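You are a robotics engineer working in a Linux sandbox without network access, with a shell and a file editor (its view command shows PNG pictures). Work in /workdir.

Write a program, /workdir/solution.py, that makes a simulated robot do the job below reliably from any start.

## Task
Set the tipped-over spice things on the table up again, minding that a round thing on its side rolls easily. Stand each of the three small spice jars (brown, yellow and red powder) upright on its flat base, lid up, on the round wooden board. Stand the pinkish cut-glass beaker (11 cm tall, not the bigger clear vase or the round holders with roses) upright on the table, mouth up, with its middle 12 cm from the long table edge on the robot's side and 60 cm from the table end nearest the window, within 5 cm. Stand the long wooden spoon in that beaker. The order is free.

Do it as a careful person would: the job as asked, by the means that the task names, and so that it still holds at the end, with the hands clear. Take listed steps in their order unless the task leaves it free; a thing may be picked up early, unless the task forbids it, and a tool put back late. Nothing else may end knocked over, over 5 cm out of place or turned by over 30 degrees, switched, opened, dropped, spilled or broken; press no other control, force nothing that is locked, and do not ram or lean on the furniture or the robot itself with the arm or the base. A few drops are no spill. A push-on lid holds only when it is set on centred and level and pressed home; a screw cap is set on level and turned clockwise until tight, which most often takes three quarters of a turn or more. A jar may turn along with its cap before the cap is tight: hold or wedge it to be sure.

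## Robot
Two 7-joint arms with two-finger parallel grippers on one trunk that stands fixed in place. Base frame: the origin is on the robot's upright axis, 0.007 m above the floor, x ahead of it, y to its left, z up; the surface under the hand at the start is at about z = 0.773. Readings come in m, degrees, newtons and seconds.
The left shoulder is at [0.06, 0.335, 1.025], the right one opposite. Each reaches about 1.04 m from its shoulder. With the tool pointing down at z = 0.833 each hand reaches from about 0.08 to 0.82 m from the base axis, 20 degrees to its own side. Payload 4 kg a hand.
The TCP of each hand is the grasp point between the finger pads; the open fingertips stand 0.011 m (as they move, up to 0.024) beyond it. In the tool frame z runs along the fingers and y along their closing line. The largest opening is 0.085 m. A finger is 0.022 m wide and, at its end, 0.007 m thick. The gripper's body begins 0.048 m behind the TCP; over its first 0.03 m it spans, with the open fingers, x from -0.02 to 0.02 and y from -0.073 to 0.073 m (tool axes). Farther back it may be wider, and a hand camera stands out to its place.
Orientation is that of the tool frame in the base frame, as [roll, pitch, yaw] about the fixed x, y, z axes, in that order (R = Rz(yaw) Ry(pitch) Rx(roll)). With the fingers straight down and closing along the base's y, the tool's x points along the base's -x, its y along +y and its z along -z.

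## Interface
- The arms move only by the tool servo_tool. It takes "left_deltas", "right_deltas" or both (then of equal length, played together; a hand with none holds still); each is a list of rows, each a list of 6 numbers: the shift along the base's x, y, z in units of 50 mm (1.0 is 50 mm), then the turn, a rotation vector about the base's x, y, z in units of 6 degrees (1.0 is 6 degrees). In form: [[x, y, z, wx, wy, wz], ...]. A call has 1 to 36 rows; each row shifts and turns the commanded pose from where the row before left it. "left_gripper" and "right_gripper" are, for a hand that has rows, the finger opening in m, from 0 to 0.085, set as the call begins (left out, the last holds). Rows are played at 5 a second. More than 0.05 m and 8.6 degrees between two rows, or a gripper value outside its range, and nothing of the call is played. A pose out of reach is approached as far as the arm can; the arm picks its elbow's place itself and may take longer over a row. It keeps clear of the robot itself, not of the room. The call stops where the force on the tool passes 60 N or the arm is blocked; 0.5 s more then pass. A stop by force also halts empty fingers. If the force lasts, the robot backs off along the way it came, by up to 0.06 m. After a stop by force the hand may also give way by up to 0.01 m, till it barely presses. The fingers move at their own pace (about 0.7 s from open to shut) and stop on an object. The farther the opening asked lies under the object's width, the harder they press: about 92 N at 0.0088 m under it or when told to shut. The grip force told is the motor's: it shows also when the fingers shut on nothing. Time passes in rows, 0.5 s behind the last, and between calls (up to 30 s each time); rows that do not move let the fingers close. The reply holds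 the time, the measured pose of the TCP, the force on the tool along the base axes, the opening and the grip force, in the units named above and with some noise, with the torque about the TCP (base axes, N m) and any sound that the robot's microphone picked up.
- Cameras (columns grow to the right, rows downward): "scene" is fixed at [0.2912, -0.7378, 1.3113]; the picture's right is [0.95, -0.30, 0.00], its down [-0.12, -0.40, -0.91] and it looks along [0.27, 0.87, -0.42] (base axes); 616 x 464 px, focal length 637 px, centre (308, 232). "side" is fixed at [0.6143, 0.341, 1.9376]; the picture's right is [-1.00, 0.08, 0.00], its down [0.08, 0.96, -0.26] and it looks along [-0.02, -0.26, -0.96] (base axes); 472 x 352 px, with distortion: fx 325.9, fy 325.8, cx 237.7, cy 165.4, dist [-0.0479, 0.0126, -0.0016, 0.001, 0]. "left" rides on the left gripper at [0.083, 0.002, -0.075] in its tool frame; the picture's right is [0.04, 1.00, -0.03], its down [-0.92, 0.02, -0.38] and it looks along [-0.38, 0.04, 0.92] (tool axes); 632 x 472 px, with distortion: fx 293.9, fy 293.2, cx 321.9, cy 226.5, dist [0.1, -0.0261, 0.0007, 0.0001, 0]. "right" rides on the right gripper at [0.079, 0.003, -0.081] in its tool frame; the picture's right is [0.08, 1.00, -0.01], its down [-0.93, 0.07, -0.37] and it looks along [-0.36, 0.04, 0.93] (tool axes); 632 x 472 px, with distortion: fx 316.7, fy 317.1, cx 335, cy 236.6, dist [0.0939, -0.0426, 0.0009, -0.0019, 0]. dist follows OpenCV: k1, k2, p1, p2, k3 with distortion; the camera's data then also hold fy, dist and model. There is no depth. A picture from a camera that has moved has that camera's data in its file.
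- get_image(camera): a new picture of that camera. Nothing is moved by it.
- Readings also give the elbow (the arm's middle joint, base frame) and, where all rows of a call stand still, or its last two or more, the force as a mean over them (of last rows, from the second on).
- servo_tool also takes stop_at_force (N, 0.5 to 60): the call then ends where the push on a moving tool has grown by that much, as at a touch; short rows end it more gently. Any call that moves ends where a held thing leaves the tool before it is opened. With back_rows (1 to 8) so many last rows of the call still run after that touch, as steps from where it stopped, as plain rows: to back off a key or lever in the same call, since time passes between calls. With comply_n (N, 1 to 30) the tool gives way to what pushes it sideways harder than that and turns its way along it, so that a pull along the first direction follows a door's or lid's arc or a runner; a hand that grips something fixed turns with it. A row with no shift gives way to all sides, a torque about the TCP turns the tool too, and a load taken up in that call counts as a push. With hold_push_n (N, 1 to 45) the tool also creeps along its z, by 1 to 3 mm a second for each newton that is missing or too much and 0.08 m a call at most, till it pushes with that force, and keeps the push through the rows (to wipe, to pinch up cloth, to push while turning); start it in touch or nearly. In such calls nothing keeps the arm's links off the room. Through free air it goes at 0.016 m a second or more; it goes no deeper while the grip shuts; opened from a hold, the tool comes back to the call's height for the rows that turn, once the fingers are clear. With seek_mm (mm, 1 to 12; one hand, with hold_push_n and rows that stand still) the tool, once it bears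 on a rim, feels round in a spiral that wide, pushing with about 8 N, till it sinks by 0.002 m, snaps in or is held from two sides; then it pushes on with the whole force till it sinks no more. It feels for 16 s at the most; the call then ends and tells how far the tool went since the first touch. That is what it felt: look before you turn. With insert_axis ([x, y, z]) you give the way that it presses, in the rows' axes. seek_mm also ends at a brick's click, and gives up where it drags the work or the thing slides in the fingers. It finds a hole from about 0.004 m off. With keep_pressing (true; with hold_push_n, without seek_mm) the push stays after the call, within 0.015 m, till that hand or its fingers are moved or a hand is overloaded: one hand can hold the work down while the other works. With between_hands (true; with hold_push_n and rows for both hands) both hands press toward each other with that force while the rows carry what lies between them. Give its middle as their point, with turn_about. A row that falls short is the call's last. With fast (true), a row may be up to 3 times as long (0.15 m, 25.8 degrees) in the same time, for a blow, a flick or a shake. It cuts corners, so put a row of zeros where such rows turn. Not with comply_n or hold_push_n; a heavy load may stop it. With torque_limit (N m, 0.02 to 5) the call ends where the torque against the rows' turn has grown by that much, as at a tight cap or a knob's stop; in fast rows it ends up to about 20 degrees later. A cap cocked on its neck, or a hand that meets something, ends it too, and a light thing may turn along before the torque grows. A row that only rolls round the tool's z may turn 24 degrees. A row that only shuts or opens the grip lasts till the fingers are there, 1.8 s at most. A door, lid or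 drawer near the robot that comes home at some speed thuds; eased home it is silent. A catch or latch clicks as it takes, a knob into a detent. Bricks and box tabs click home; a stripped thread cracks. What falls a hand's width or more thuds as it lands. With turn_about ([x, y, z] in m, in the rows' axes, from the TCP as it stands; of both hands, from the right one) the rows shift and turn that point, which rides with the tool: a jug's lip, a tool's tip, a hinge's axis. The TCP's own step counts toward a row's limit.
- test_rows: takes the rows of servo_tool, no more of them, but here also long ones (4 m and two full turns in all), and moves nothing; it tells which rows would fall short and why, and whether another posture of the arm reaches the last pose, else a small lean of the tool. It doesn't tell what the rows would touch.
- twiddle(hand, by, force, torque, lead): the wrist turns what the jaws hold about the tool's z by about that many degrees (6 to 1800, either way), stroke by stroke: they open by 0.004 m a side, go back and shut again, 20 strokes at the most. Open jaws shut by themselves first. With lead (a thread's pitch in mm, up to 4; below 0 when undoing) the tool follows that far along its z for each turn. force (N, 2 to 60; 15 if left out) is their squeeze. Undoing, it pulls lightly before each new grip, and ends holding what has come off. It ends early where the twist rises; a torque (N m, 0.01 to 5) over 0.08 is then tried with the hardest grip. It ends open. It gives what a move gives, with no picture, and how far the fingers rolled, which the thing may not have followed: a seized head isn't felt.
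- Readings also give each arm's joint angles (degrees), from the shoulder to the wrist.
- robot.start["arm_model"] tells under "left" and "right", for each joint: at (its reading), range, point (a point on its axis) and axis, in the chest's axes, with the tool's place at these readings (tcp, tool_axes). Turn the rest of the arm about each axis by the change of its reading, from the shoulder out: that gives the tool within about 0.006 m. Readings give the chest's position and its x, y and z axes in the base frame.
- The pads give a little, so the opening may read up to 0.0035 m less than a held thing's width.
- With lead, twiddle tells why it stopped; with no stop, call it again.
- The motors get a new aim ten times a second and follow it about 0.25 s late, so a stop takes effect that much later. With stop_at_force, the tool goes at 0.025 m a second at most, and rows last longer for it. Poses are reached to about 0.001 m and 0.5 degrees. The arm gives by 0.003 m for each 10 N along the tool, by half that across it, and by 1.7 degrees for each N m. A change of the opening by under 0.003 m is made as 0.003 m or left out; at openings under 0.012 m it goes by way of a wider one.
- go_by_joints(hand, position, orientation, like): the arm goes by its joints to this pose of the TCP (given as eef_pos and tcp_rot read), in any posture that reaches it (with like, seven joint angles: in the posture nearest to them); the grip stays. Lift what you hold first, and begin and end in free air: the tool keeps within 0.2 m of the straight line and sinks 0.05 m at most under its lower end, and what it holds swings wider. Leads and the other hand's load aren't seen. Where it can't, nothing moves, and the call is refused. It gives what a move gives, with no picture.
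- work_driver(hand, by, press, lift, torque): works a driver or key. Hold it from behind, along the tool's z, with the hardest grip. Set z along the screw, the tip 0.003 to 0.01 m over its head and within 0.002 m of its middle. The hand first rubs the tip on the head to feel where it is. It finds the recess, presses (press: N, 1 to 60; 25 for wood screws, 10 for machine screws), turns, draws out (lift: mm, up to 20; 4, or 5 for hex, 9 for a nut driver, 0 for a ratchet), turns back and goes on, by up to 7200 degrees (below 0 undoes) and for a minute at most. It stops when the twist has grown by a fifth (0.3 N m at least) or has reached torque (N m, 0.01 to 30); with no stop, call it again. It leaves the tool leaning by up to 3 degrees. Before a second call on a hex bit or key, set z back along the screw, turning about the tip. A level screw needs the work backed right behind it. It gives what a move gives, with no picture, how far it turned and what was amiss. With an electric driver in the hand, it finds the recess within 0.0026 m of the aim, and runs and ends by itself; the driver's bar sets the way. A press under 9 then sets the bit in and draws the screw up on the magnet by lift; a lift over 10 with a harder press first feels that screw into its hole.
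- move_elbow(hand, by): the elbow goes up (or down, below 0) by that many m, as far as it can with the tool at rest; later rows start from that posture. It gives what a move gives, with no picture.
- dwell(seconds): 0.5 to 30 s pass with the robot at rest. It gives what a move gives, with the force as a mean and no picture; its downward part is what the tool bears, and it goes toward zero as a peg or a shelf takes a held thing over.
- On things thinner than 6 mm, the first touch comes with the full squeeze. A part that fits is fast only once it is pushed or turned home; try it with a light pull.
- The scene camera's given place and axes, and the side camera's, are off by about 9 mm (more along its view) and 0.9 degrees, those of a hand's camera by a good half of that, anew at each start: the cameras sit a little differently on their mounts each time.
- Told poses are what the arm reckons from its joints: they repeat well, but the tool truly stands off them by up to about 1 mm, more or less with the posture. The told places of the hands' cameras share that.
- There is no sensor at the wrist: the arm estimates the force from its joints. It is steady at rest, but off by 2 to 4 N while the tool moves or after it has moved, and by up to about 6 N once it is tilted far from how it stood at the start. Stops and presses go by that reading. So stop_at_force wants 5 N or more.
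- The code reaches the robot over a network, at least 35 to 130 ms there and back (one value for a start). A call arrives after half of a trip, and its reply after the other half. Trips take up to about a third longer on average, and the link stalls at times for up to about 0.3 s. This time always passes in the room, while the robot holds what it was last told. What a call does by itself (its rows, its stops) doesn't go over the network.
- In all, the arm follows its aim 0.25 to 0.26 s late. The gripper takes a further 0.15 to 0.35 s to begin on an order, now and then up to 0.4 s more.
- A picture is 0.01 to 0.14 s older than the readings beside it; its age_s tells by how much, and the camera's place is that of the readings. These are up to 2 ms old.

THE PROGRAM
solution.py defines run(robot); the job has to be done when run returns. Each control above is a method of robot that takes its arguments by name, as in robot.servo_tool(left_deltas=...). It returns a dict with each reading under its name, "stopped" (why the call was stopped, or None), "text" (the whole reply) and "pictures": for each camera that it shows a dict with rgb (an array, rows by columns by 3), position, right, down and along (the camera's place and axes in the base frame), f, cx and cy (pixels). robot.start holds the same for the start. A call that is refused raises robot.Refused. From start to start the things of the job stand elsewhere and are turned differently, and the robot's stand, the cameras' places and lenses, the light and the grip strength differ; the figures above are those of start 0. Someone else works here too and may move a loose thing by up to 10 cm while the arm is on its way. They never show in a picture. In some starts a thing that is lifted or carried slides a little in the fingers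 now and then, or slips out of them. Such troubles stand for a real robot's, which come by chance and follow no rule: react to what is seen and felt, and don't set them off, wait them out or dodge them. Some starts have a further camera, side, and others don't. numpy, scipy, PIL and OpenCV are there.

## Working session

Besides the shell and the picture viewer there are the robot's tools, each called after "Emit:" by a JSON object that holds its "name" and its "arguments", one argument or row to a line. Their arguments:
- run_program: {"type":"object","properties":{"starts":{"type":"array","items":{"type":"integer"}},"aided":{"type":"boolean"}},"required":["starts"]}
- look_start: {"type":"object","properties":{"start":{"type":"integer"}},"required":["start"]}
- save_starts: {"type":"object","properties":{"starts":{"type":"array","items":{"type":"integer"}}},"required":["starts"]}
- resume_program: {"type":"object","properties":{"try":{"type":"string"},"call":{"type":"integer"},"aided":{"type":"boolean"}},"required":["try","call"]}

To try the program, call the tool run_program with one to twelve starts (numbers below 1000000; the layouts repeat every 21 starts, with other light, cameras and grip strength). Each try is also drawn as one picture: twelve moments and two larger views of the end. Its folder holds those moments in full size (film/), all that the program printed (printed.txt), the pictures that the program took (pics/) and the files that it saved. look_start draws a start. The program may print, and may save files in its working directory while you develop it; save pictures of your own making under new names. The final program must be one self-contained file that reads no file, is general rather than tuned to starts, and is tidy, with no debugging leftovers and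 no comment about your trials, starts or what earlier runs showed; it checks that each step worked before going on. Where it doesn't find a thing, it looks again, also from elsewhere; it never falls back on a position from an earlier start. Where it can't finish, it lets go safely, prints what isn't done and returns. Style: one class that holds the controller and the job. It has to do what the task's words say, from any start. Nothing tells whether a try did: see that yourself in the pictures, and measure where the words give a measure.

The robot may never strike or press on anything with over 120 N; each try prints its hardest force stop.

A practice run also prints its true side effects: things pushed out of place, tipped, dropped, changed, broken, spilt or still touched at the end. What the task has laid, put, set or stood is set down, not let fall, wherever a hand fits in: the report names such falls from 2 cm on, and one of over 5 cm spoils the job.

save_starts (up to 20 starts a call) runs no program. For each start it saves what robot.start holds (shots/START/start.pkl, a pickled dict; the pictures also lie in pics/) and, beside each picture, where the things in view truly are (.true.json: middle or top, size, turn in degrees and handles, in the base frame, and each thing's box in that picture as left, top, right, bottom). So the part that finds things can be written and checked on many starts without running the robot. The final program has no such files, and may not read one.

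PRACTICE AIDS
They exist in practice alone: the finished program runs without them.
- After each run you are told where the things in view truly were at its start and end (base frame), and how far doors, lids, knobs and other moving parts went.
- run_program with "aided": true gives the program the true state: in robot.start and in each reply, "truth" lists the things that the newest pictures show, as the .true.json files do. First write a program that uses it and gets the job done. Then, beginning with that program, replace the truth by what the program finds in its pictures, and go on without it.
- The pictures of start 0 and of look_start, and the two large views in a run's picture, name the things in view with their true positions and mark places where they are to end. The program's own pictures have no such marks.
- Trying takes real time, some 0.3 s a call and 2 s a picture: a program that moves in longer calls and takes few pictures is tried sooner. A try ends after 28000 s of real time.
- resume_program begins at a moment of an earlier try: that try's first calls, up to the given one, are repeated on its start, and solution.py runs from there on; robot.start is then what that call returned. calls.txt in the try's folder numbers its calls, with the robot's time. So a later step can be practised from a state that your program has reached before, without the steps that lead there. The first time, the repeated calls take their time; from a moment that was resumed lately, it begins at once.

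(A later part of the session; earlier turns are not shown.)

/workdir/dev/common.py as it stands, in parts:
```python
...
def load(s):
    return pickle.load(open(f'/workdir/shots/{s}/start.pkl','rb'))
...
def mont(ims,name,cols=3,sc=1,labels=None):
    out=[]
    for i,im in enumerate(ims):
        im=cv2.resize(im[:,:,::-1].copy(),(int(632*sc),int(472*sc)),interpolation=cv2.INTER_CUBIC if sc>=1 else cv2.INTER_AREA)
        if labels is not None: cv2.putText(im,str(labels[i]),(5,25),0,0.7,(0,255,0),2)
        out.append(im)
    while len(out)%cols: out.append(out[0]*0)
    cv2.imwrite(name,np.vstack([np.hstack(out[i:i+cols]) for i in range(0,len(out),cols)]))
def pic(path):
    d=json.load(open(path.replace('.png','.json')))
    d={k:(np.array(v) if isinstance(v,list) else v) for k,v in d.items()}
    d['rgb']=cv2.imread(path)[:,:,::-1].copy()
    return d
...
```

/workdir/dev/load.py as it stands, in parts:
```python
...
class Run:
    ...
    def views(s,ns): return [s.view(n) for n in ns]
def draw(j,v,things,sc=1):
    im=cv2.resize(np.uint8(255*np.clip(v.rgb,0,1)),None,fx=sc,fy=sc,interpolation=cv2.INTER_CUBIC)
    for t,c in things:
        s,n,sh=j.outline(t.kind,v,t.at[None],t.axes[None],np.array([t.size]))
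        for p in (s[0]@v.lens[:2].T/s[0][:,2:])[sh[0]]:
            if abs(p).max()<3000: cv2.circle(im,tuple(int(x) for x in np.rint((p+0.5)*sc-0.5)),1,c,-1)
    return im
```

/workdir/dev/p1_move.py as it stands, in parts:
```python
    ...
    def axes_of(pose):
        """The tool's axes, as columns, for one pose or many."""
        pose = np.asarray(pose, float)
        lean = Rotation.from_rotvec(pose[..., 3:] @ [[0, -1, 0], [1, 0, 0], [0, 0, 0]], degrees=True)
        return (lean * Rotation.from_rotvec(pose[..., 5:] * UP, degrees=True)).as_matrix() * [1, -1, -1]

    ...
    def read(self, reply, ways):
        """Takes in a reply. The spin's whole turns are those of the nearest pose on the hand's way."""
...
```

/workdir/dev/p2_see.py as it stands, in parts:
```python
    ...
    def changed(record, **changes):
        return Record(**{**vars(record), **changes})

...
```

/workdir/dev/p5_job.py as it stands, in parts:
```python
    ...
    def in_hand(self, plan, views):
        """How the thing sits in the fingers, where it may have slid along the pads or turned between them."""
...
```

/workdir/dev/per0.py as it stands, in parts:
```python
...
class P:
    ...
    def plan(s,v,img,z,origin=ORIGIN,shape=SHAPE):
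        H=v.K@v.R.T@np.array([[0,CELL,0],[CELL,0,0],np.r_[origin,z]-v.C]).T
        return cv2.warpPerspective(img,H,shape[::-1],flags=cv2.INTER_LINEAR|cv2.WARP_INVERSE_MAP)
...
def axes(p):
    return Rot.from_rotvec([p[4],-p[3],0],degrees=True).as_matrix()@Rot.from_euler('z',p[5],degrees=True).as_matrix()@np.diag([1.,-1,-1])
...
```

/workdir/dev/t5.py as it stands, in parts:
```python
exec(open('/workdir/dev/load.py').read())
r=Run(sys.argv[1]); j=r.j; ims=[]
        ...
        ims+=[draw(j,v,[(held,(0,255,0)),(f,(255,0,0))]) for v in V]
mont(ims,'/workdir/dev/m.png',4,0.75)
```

```bash
cd /workdir && cut -c1-260 runs/007_start8/dbg.txt | tail -32
```

```text
  # 1 servo 5.0 l n21 [0.45  0.421 1.121] F[ 1. -0.  0.] w0.0852 g0.1 q[-42  11   0  94 -40  85 120] e1.44  
  # 2 servo 9.8 r n21 [ 0.45  -0.421  1.12 ] F[-2. -1.  0.] w0.0852 g0.0 q[-11  12  40  95 -46  92 127] e1.43  
  # 3 go_by 12.4 r n0 [ 0.45 -0.42  1.12] F[-2. -2. -1.] w0.0852 g0.0 q[-43  11   0  94 -40  85 121] e1.44  
SURVEY 2 table 0.775 place [ 0.508 -0.097  0.775] board [0.824 0.11  0.775] 1.0017 0.4347
     jar [ 0.607 -0.09   0.796] ax[-0.79 -0.62  0.  ] sz1.00 sc0.90 ~turmeric jar [-1  0  1]
     jar [0.653 0.173 0.828] ax[0. 0. 1.] sz1.00 sc0.88 ~paprika jar [0 1 1]
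     jar [0.565 0.062 0.796] ax[-0.96 -0.27  0.  ] sz1.00 sc0.85 ~cumin jar [-1  1  1]
     beaker [ 0.665 -0.178  0.831] ax[0. 0. 1.] sz1.00 sc0.66 ~cut glass beaker [2 0 0]
     spoon [0.408 0.292 0.781] ax[-0.35 -0.94  0.  ] sz1.01 sc0.99 ~wooden spoon [ 0  4 -1]
     bowl [0.844 0.092 0.852] ax[0. 0. 1.] sz1.01 sc0.62 ~glass mixing bowl [-2  1  9]
     cup [ 0.521 -0.319  0.836] ax[0. 0. 1.] sz1.05 sc0.52 ~cut glass beaker [-141 -141    5]
     cup [0.411 0.6   0.828] ax[0. 0. 1.] sz1.07 sc0.44 ~masala tin [ 2  4 -2]
     cup [0.388 0.358 0.832] ax[0. 0. 1.] sz1.01 sc0.37 ~wooden spoon [-20  70  50]
PLAN jar left 1.2 0.066 [  0.653   0.173   0.842  11.647 -43.467 -75.   ] [  0.754   0.177   0.865  31.82  -31.82  -45.   ]
  # 23 servo 37.9 r n6 [ 0.45 -0.42  1.12] F[-2. -2.  1.] w0.0852 g0.1 q[-21  24  42  98 -61 109 135] e1.41  
  # 24 servo 41.7 l n14 [0.638 0.23  0.903] F[ 2.  1. -1.] w0.0664 g0.1 q[  8  48  36  86 -73  79 129] e1.30  
REFIT 12 jar [0.653 0.171 0.828] ax[0. 0. 1.] sz1.00 sc0.88 ~paprika jar [0 0 1] moved [ 0 -1  0]
  # 26 servo 46.3 l n5 [0.653 0.171 0.842] F[ 2.  1. -2.] w0.0664 g0.1 q[ 13  53  32  87 -80  72 130] e1.27  
  # 27 servo 48.5 l n5 [0.653 0.171 0.842] F[ 2.  0. -2.] w0.0424 g80.8 q[ 12  53  32  87 -80  72 131] e1.27  
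  # 29 servo 55.9 l n33 [0.753 0.179 0.882] F[-4.  1. -1.] w0.0384 g21.0 q[ 20  51  37  86 -90  54 105] e1.29  
INHAND 13 jar [0.752 0.18  0.858] ax[-0.03  0.04  1.  ] sz1.00 sc0.18 ~paprika jar [ 17 -14  16] | assumed jar [0.753 0.179 0.868] ax[ 0.01 -0.    1.  ] sz1.00 sc0.88 ~paprika jar [ 18 -16  25]
  # 32 servo 57.4 l n3 [0.754 0.177 0.882] F[-3.  2. -1.] w0.0384 g21.0 q[ 20  51  36  86 -91  53 107] e1.29  
  # 33 servo 62.3 l n20 [0.756 0.177 0.855] F[-1.  1.  5.] w0.0384 g20.8 q[ 19  53  35  87 -95  52 111] e1.27  
  # 34 servo 65.0 l n5 [0.757 0.178 0.855] F[ 0. -1. -2.] w0.0664 g0.0 q[ 19  53  35  87 -95  52 111] e1.27  
  # 35 servo 67.6 l n10 [0.711 0.218 0.907] F[ 1. -1. -0.] w0.0664 g0.0 q[ 17  44  36  95 -89  56 113] e1.32  
  # 36 servo 71.2 l n15 [0.451 0.42  1.119] F[-0. -0. -2.] w0.0852 g0.0 q[ -2  14  52  95 -48  94 129] e1.43  
  # 37 go_by 74.4 l n0 [0.45 0.42 1.12] F[ 0.  0. -2.] w0.0852 g0.0 q[-43  11   0  94 -40  85 120] e1.44  
  # 38 servo 76.6 r n8 [ 0.449 -0.42   1.12 ] F[-3. -2.  0.] w0.0852 g0.1 q[-11  12  39  95 -46  91 127] e1.44  
  # 39 go_by 79.1 r n0 [ 0.45 -0.42  1.12] F[-2. -2. -1.] w0.0852 g0.1 q[-43  11   0  94 -40  85 120] e1.44  
```

View /workdir/runs/007_start8/film.png

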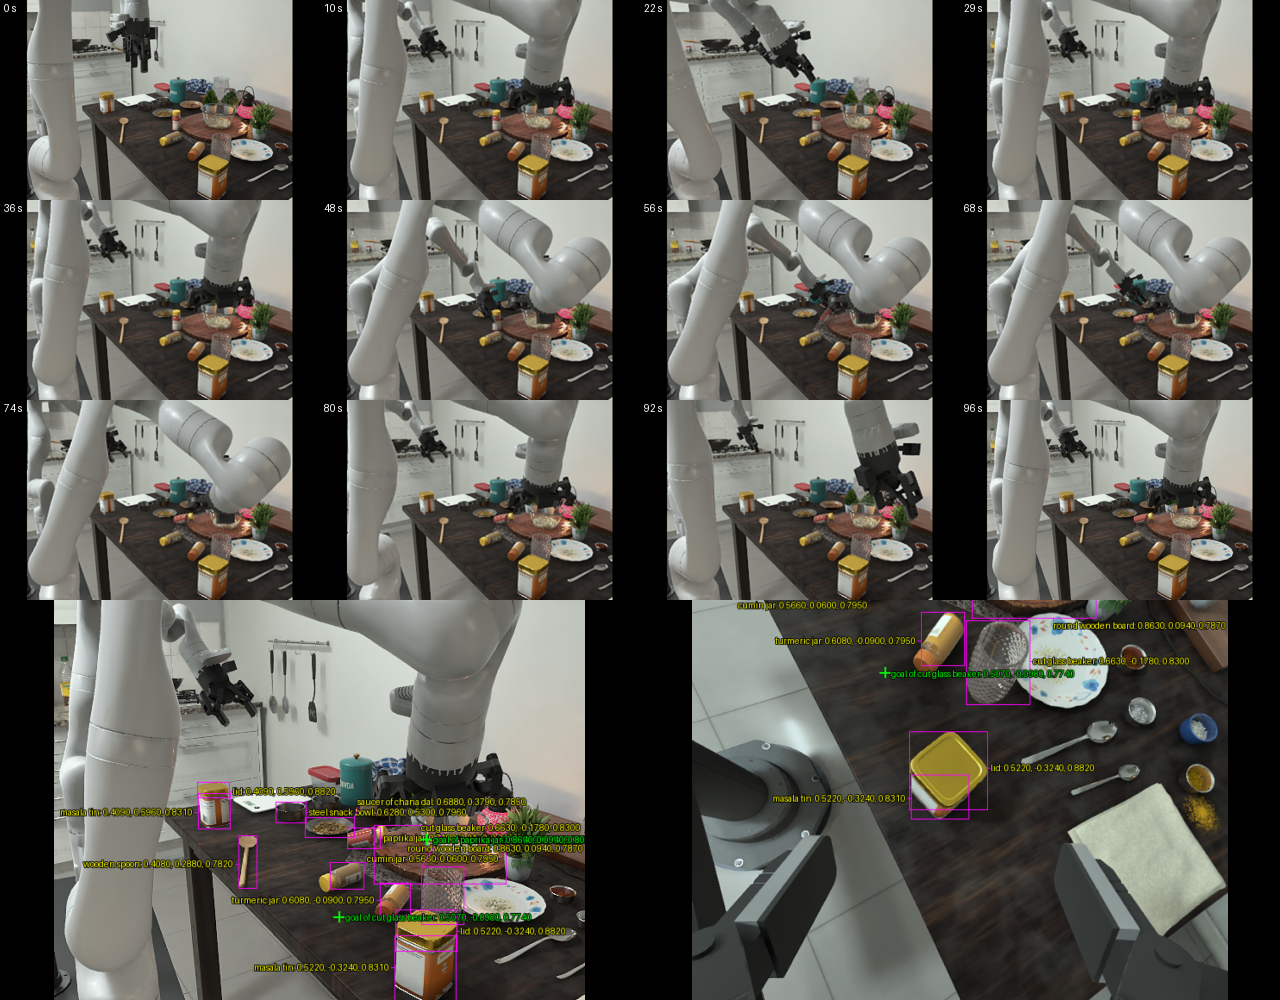

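```bash
cd /workdir && grep -B4 -A3 "left the tool" runs/007_start7/dbg.txt | cut -c1-200; echo; grep -A8 "PLAN spoon" runs/007_start6/dbg.txt | cut -c1-200; echo; grep "REFIT failed" runs/007_start*/dbg.txt | cut -c1-300; grep -h "test\|reach" runs/007_start{2,7}/dbg.txt | cut -c1-250 | awk 'NR%12==1'; grep -h "out of reach" runs/007_start*/dbg.txt | cut -c1-330
```

```text
  # 134 servo 259.2 r n5 [ 0.686 -0.261  0.882] F[ 1. -0. -2.] w0.0853 g0.0 q[ 37  45  51  92 -55  39  35] e1.32  
  # 135 servo 261.4 r n5 [ 0.686 -0.261  0.883] F[ 1. -1. -0.] w0.0744 g37.7 q[ 37  45  51  92 -55  39  35] e1.32  
  # 137 servo 268.5 r n31 [ 0.535 -0.151  0.899] F[ 1. -0.  1.] w0.0708 g17.2 q[ 68  35  61 114 -49  30  21] e1.37  
INHAND 52 beaker [ 0.541 -0.151  0.837] ax[-0.01 -0.    1.  ] sz1.00 sc0.69 ~cut glass beaker [-1  0  0] | assumed beaker [ 0.535 -0.151  0.853] ax[ 0. -0.  1.] sz1.00 sc0.54 ~cut glass beaker [-7  0 
  # 140 servo 270.2 r n4 [ 0.529 -0.151  0.912] F[-1. -2. -4.] w0.068 g0.0 q[ 71  34  65 113 -46  33  18] e1.37 stopped in row 4 (right hand): the held thing left the tool; the commanded pose is now t
  # 142 servo 273.9 r n5 [ 0.529 -0.151  0.912] F[-1. -1. -4.] w0.0848 g0.1 q[ 71  34  65 113 -46  33  18] e1.37  
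  # 143 servo 276.5 r n10 [ 0.493 -0.152  0.99 ] F[ 1.  0. -1.] w0.0848 g0.1 q[ 87  27  81 111 -32  43   6] e1.40  
  # 144 servo 278.9 l n9 [0.449 0.42  1.12 ] F[ 1.  1. -0.] w0.0853 g0.1 q[-18  11  31  95 -45  90 126] e1.44  
--
  # 168 servo 323.0 l n30 [0.568 0.54  0.89 ] F[ 1.  2. -0.] w0.0356 g0.1 q[  5  59  73  74 -58  91 -19] e1.23  
REFIT 64 spoon [0.558 0.447 0.786] ax[0.13 0.99 0.  ] sz0.99 sc0.99 ~wooden spoon [ 0 -2 -3] moved [1 0 0]
  # 170 servo 327.6 l n5 [0.569 0.528 0.806] F[ 1. -0. -2.] w0.0356 g0.0 q[  6  65  69  79 -63  83 -16] e1.19  
  # 171 servo 329.8 l n5 [0.569 0.528 0.807] F[ 3. -0.  2.] w0.012 g46.8 q[  6  65  69  79 -63  83 -16] e1.19  
  # 173 servo 333.6 l n36 [0.565 0.398 0.824] F[2. 1. 0.] w0.0032 g0.1 q[ 23  61  72  89 -64  82 -23] e1.22 stopped in row 15 (left hand): the held thing left the tool; the commanded pose is now the m
  # 175 servo 337.4 l n5 [0.565 0.398 0.824] F[2. 1. 0.] w0.0364 g0.1 q[ 23  61  72  89 -64  82 -23] e1.22  
  # 176 servo 340.1 l n10 [0.567 0.409 0.908] F[2. 0. 0.] w0.0364 g0.0 q[ 22  55  76  83 -57  89 -28] e1.26  
  # 177 servo 346.7 l n30 [0.449 0.419 1.12 ] F[ 1.  0. -1.] w0.0853 g0.1 q[ -3  13  49  96 -48  93 129] e1.43  

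PLAN spoon left 0.6 0.036 [   0.486    0.215    0.797    2.169    7.7   -105.734] [  0.559  -0.178   0.952  52.857 -44.352 -40.   ]
  # 167 servo 302.8 r n4 [ 0.45  -0.419  1.12 ] F[-2. -2.  1.] w0.0851 g0.0 q[ -7  19  50  92 -51 102 126] e1.42  
  # 168 servo 307.4 l n17 [0.483 0.204 0.881] F[ 0.  1. -0.] w0.0363 g0.1 q[ 43  31  31 102 -10  50  96] e1.38  
REFIT 64 spoon [0.494 0.242 0.776] ax[-0.26 -0.96  0.  ] sz1.00 sc0.96 ~wooden spoon [ 0  6 -3] moved [0 5 0]
  # 170 servo 312.0 l n5 [0.488 0.221 0.796] F[ 0.  0. -0.] w0.0363 g0.1 q[ 38  39  27 106 -15  37 100] e1.35  
  # 171 servo 314.0 l n5 [0.488 0.221 0.798] F[-1.  1.  3.] w0.0052 g0.5 q[ 38  39  27 106 -15  38 100] e1.35  
  # 173 servo 317.8 l n5 [0.488 0.221 0.797] F[ 0. -0.  0.] w0.0359 g0.0 q[ 38  39  27 106 -15  37 100] e1.35  
  # 174 servo 320.4 l n10 [0.485 0.21  0.881] F[-0. -1. -1.] w0.0359 g0.1 q[ 42  31  31 102 -10  50  96] e1.38  
  # 175 servo 324.4 l n17 [0.45  0.42  1.121] F[-2.  0. -3.] w0.0851 g0.0 q[ -2  14  52  95 -48  94 130] e1.43  
--
PLAN spoon left 1.7 0.036 [   0.529    0.138    0.795   -0.      -0.    -106.769] [  0.56   -0.179   0.952  58.985 -49.495 -40.   ]
  # 198 servo 354.7 r n4 [ 0.45  -0.42   1.121] F[-3. -1. -1.] w0.0851 g0.1 q[ -2  21  58  92 -53 105 128] e1.41  
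  # 199 servo 359.3 l n16 [0.528 0.138 0.88 ] F[ 1. -1. -0.] w0.0366 g0.0 q[ 47  41  43  89 -30  62 109] e1.34  
REFIT 75 spoon [0.536 0.164 0.776] ax[-0.28 -0.96  0.  ] sz1.00 sc0.97 ~wooden spoon [ 0  6 -3] moved [0 5 0]
  # 201 servo 363.9 l n5 [0.53  0.143 0.796] F[0. 1. 0.] w0.0366 g0.1 q[ 44  48  38  93 -36  51 114] e1.30  
  # 202 servo 366.1 l n5 [0.53  0.144 0.797] F[-0.  0.  2.] w0.0115 g15.8 q[ 44  47  38  94 -36  51 114] e1.30  
  # 204 servo 374.1 l n36 [ 0.553 -0.067  0.937] F[-2.  0. -2.] w0.0115 g16.1 q[  66   36   40  119 -144   33  152] e1.36  
  # 205 servo 378.7 l n20 [ 0.559 -0.18   1.071] F[-2.  0. -1.] w0.0115 g15.2 q[  87   42   58  111 -164   37  134] e1.33  
INHAND 76 spoon [ 0.571 -0.191  1.058] ax[ 0.2  -0.17  0.96] sz1.00 sc0.83 ~wooden spoon [ 2 -2  6] | assumed spoon [ 0.57  -0.189  1.045] ax[ 0.18 -0.15  0.97] sz1.00 sc1.01 ~wooden spoon [ 0  0 -5]

runs/007_start9/dbg.txt:REFIT failed 64 beaker [0.578 0.018 0.828] ax[0. 0. 1.] sz1.00 sc0.12 ~cut glass beaker [-24 -66   0] was beaker [0.58  0.024 0.828] ax[0. 0. 1.] sz1.00 sc0.71 ~cut glass beaker [-22 -60   0]
  # 110 servo 216.1 r n32 [ 0.469 -0.398  1.111] F[ 0.  3. -4.] w0.0853 g0.0 q[ -51   86 -160   95 -109 -117  175] e1.05  [('right hand out of reach, approached as far as the arm can', 'row 28 (row 28: joint 6, 7 at its end (1 is at the shoulder); sh
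  # 212 test left hand would fall short: row 19, 20, 21 (row 19: joint 1 at its end (1 is at the shoulder); short by 0.032 m and 5.0 degrees; another posture of the arm reaches the last pose)
  # 228 test left hand would fall short: row 19, 20, 21 (row 19: joint 1 at its end (1 is at the shoulder); short by 0.027 m and 7.0 degrees; another posture of the arm reaches the last pose)
  # 75 servo 150.5 r n32 [ 0.469 -0.398  1.111] F[-0. -0. -0.] w0.0851 g0.1 q[ -51   86 -160   95 -109 -117  175] e1.05  [('right hand out of reach, approached as far as the arm can', 'row 28 (row 28: joint 6, 7 at its end (1 is at the shoulder); short by 0.015 m and 7.0 degrees)')]
  # 110 servo 207.1 r n32 [ 0.47  -0.397  1.109] F[-3. -3.  1.] w0.0851 g0.1 q[ -50   87 -160   96 -108 -117  175] e1.04  [('right hand out of reach, approached as far as the arm can', 'row 28 (row 28: joint 6, 7 at its end (1 is at the shoulder); short by 0.016 m and 7.0 degrees)')]
  # 110 servo 216.1 r n32 [ 0.469 -0.398  1.111] F[ 0.  3. -4.] w0.0853 g0.0 q[ -51   86 -160   95 -109 -117  175] e1.05  [('right hand out of reach, approached as far as the arm can', 'row 28 (row 28: joint 6, 7 at its end (1 is at the shoulder); short by 0.016 m and 7.0 degrees)')]
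```

```bash
cd /workdir && cat > dev/t6.py <<'EOF'
exec(open('/workdir/dev/load.py').read())
ims=[pic(f'/workdir/runs/007_start8/pics/{n}.png')['rgb'] for n in sorted(x[:-4] for x in os.listdir('/workdir/runs/007_start8/pics') if x.endswith('.png') and ('left' in x or 'right' in x))[13:15]]
for name,n in (('007_start10',26),('007_start10',52),('007_start7',52),('007_start12',13),('007_start12',78)):
    r=Run(name); j=r.j
    e=[e for e in r.events if e[0]=='inhand' and e[1][0]==n][0]
    V=r.views(e[1]); plan=e[2]
    pose = j.pose[plan.hand]; axes = j.axes_of(pose) @ plan.grasp.axes.T
    held = j.changed(plan.thing, at=pose[:3] - axes @ plan.grasp.at, axes=axes)
    f=j.in_hand(plan,V)
    ims+=[draw(j,v,[(held,(0,255,0)),(f,(255,0,0))]) for v in V]
mont(ims,'/workdir/dev/m.png',4,0.75)
EOF
python dev/t6.py; grep -B4 -A5 "INHAND 26\|INHAND 52" runs/007_start10/dbg.txt | cut -c1-130
```

```text
REFIT 25 jar [ 0.612 -0.188  0.796] ax[-0.78 -0.62  0.  ] sz1.00 sc1.00 ~turmeric jar [-1 -2  1] moved [0 0 0]
  # 63 servo 120.5 r n5 [ 0.6   -0.197  0.8  ] F[-2. -2.  2.] w0.0664 g0.1 q[  16   54   29  126 -130   70  158] e1.27  
  # 64 servo 122.7 r n5 [ 0.6   -0.197  0.8  ] F[-2. -2.  2.] w0.0417 g48.6 q[  16   54   29  126 -130   70  158] e1.27  
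  # 66 servo 129.8 r n32 [ 0.754 -0.087  0.881] F[-2. -2. -1.] w0.0395 g30.5 q[ -10   57  -46   72 -145  -31   11] e1.25  
INHAND 26 jar [ 0.765 -0.078  0.867] ax[-0.25 -0.25  0.94] sz1.00 sc0.36 ~turmeric jar [ -8 -10   1] | assumed jar [ 0.757 -0.085 
  # 69 servo 131.2 r n3 [ 0.755 -0.086  0.882] F[-2. -2. -1.] w0.0395 g30.5 q[  -9   57  -46   72 -145  -32   11] e1.25  
  # 70 servo 134.2 r n20 [ 0.755 -0.086  0.864] F[-0. -2.  3.] w0.0395 g30.5 q[  -9   58  -44   73 -145  -28   10] e1.25 stopped i
  # 71 servo 136.4 r n5 [ 0.755 -0.086  0.864] F[ 0. -2.  2.] w0.0669 g0.1 q[  -9   58  -44   73 -145  -29   10] e1.25  
  # 72 servo 139.0 r n10 [ 0.72  -0.121  0.933] F[ 0. -1. -1.] w0.0669 g0.1 q[ -16   50  -50   79 -147  -33   11] e1.30  
  # 73 servo 141.2 l n8 [0.45  0.421 1.121] F[-0.  0. -1.] w0.0848 g0.1 q[ -4  14  50  95 -48  94 129] e1.43  
--
REFIT 51 beaker [ 0.661 -0.288  0.831] ax[0. 0. 1.] sz1.02 sc0.67 ~cut glass beaker [-1  0  1] moved [0 0 0]
  # 136 servo 264.4 r n5 [ 0.661 -0.288  0.878] F[-0. -1.  2.] w0.0851 g0.1 q[ 20  44  44  90 -63  57  94] e1.32  
  # 137 servo 266.6 r n5 [ 0.661 -0.288  0.878] F[-1. -1.  2.] w0.0759 g69.4 q[ 20  44  44  90 -63  57  94] e1.32  
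  # 139 servo 273.7 r n32 [ 0.507 -0.184  0.895] F[ 0. -2.  4.] w0.0728 g28.9 q[ 43  26  46 119 -64  40  92] e1.40  
INHAND 52 beaker [ 0.505 -0.185  0.834] ax[0.03 0.03 1.  ] sz1.02 sc0.41 ~cut glass beaker [-1 -1  4] | assumed beaker [ 0.507 -0.
  # 142 servo 275.3 r n4 [ 0.507 -0.185  0.906] F[-0. -1. -5.] w0.0728 g28.8 q[ 41  24  46 120 -65  40  94] e1.41  
  # 143 servo 277.0 r n20 [ 0.506 -0.184  0.895] F[-1. -2. -2.] w0.0725 g28.3 q[ 40  25  44 121 -68  38  98] e1.40 stopped in row 
  # 144 servo 279.0 r n5 [ 0.506 -0.184  0.895] F[-1. -2.  1.] w0.0851 g0.1 q[ 40  25  44 121 -68  38  98] e1.40  
  # 145 servo 281.5 r n10 [ 0.478 -0.212  0.971] F[-0. -1. -1.] w0.0851 g0.1 q[ 47  12  52 119 -46  42  80] e1.44  
  # 146 servo 284.1 l n10 [0.45 0.42 1.12] F[-1.  1.  0.] w0.0848 g0.0 q[-22  11  24  94 -44  89 124] e1.44  
```

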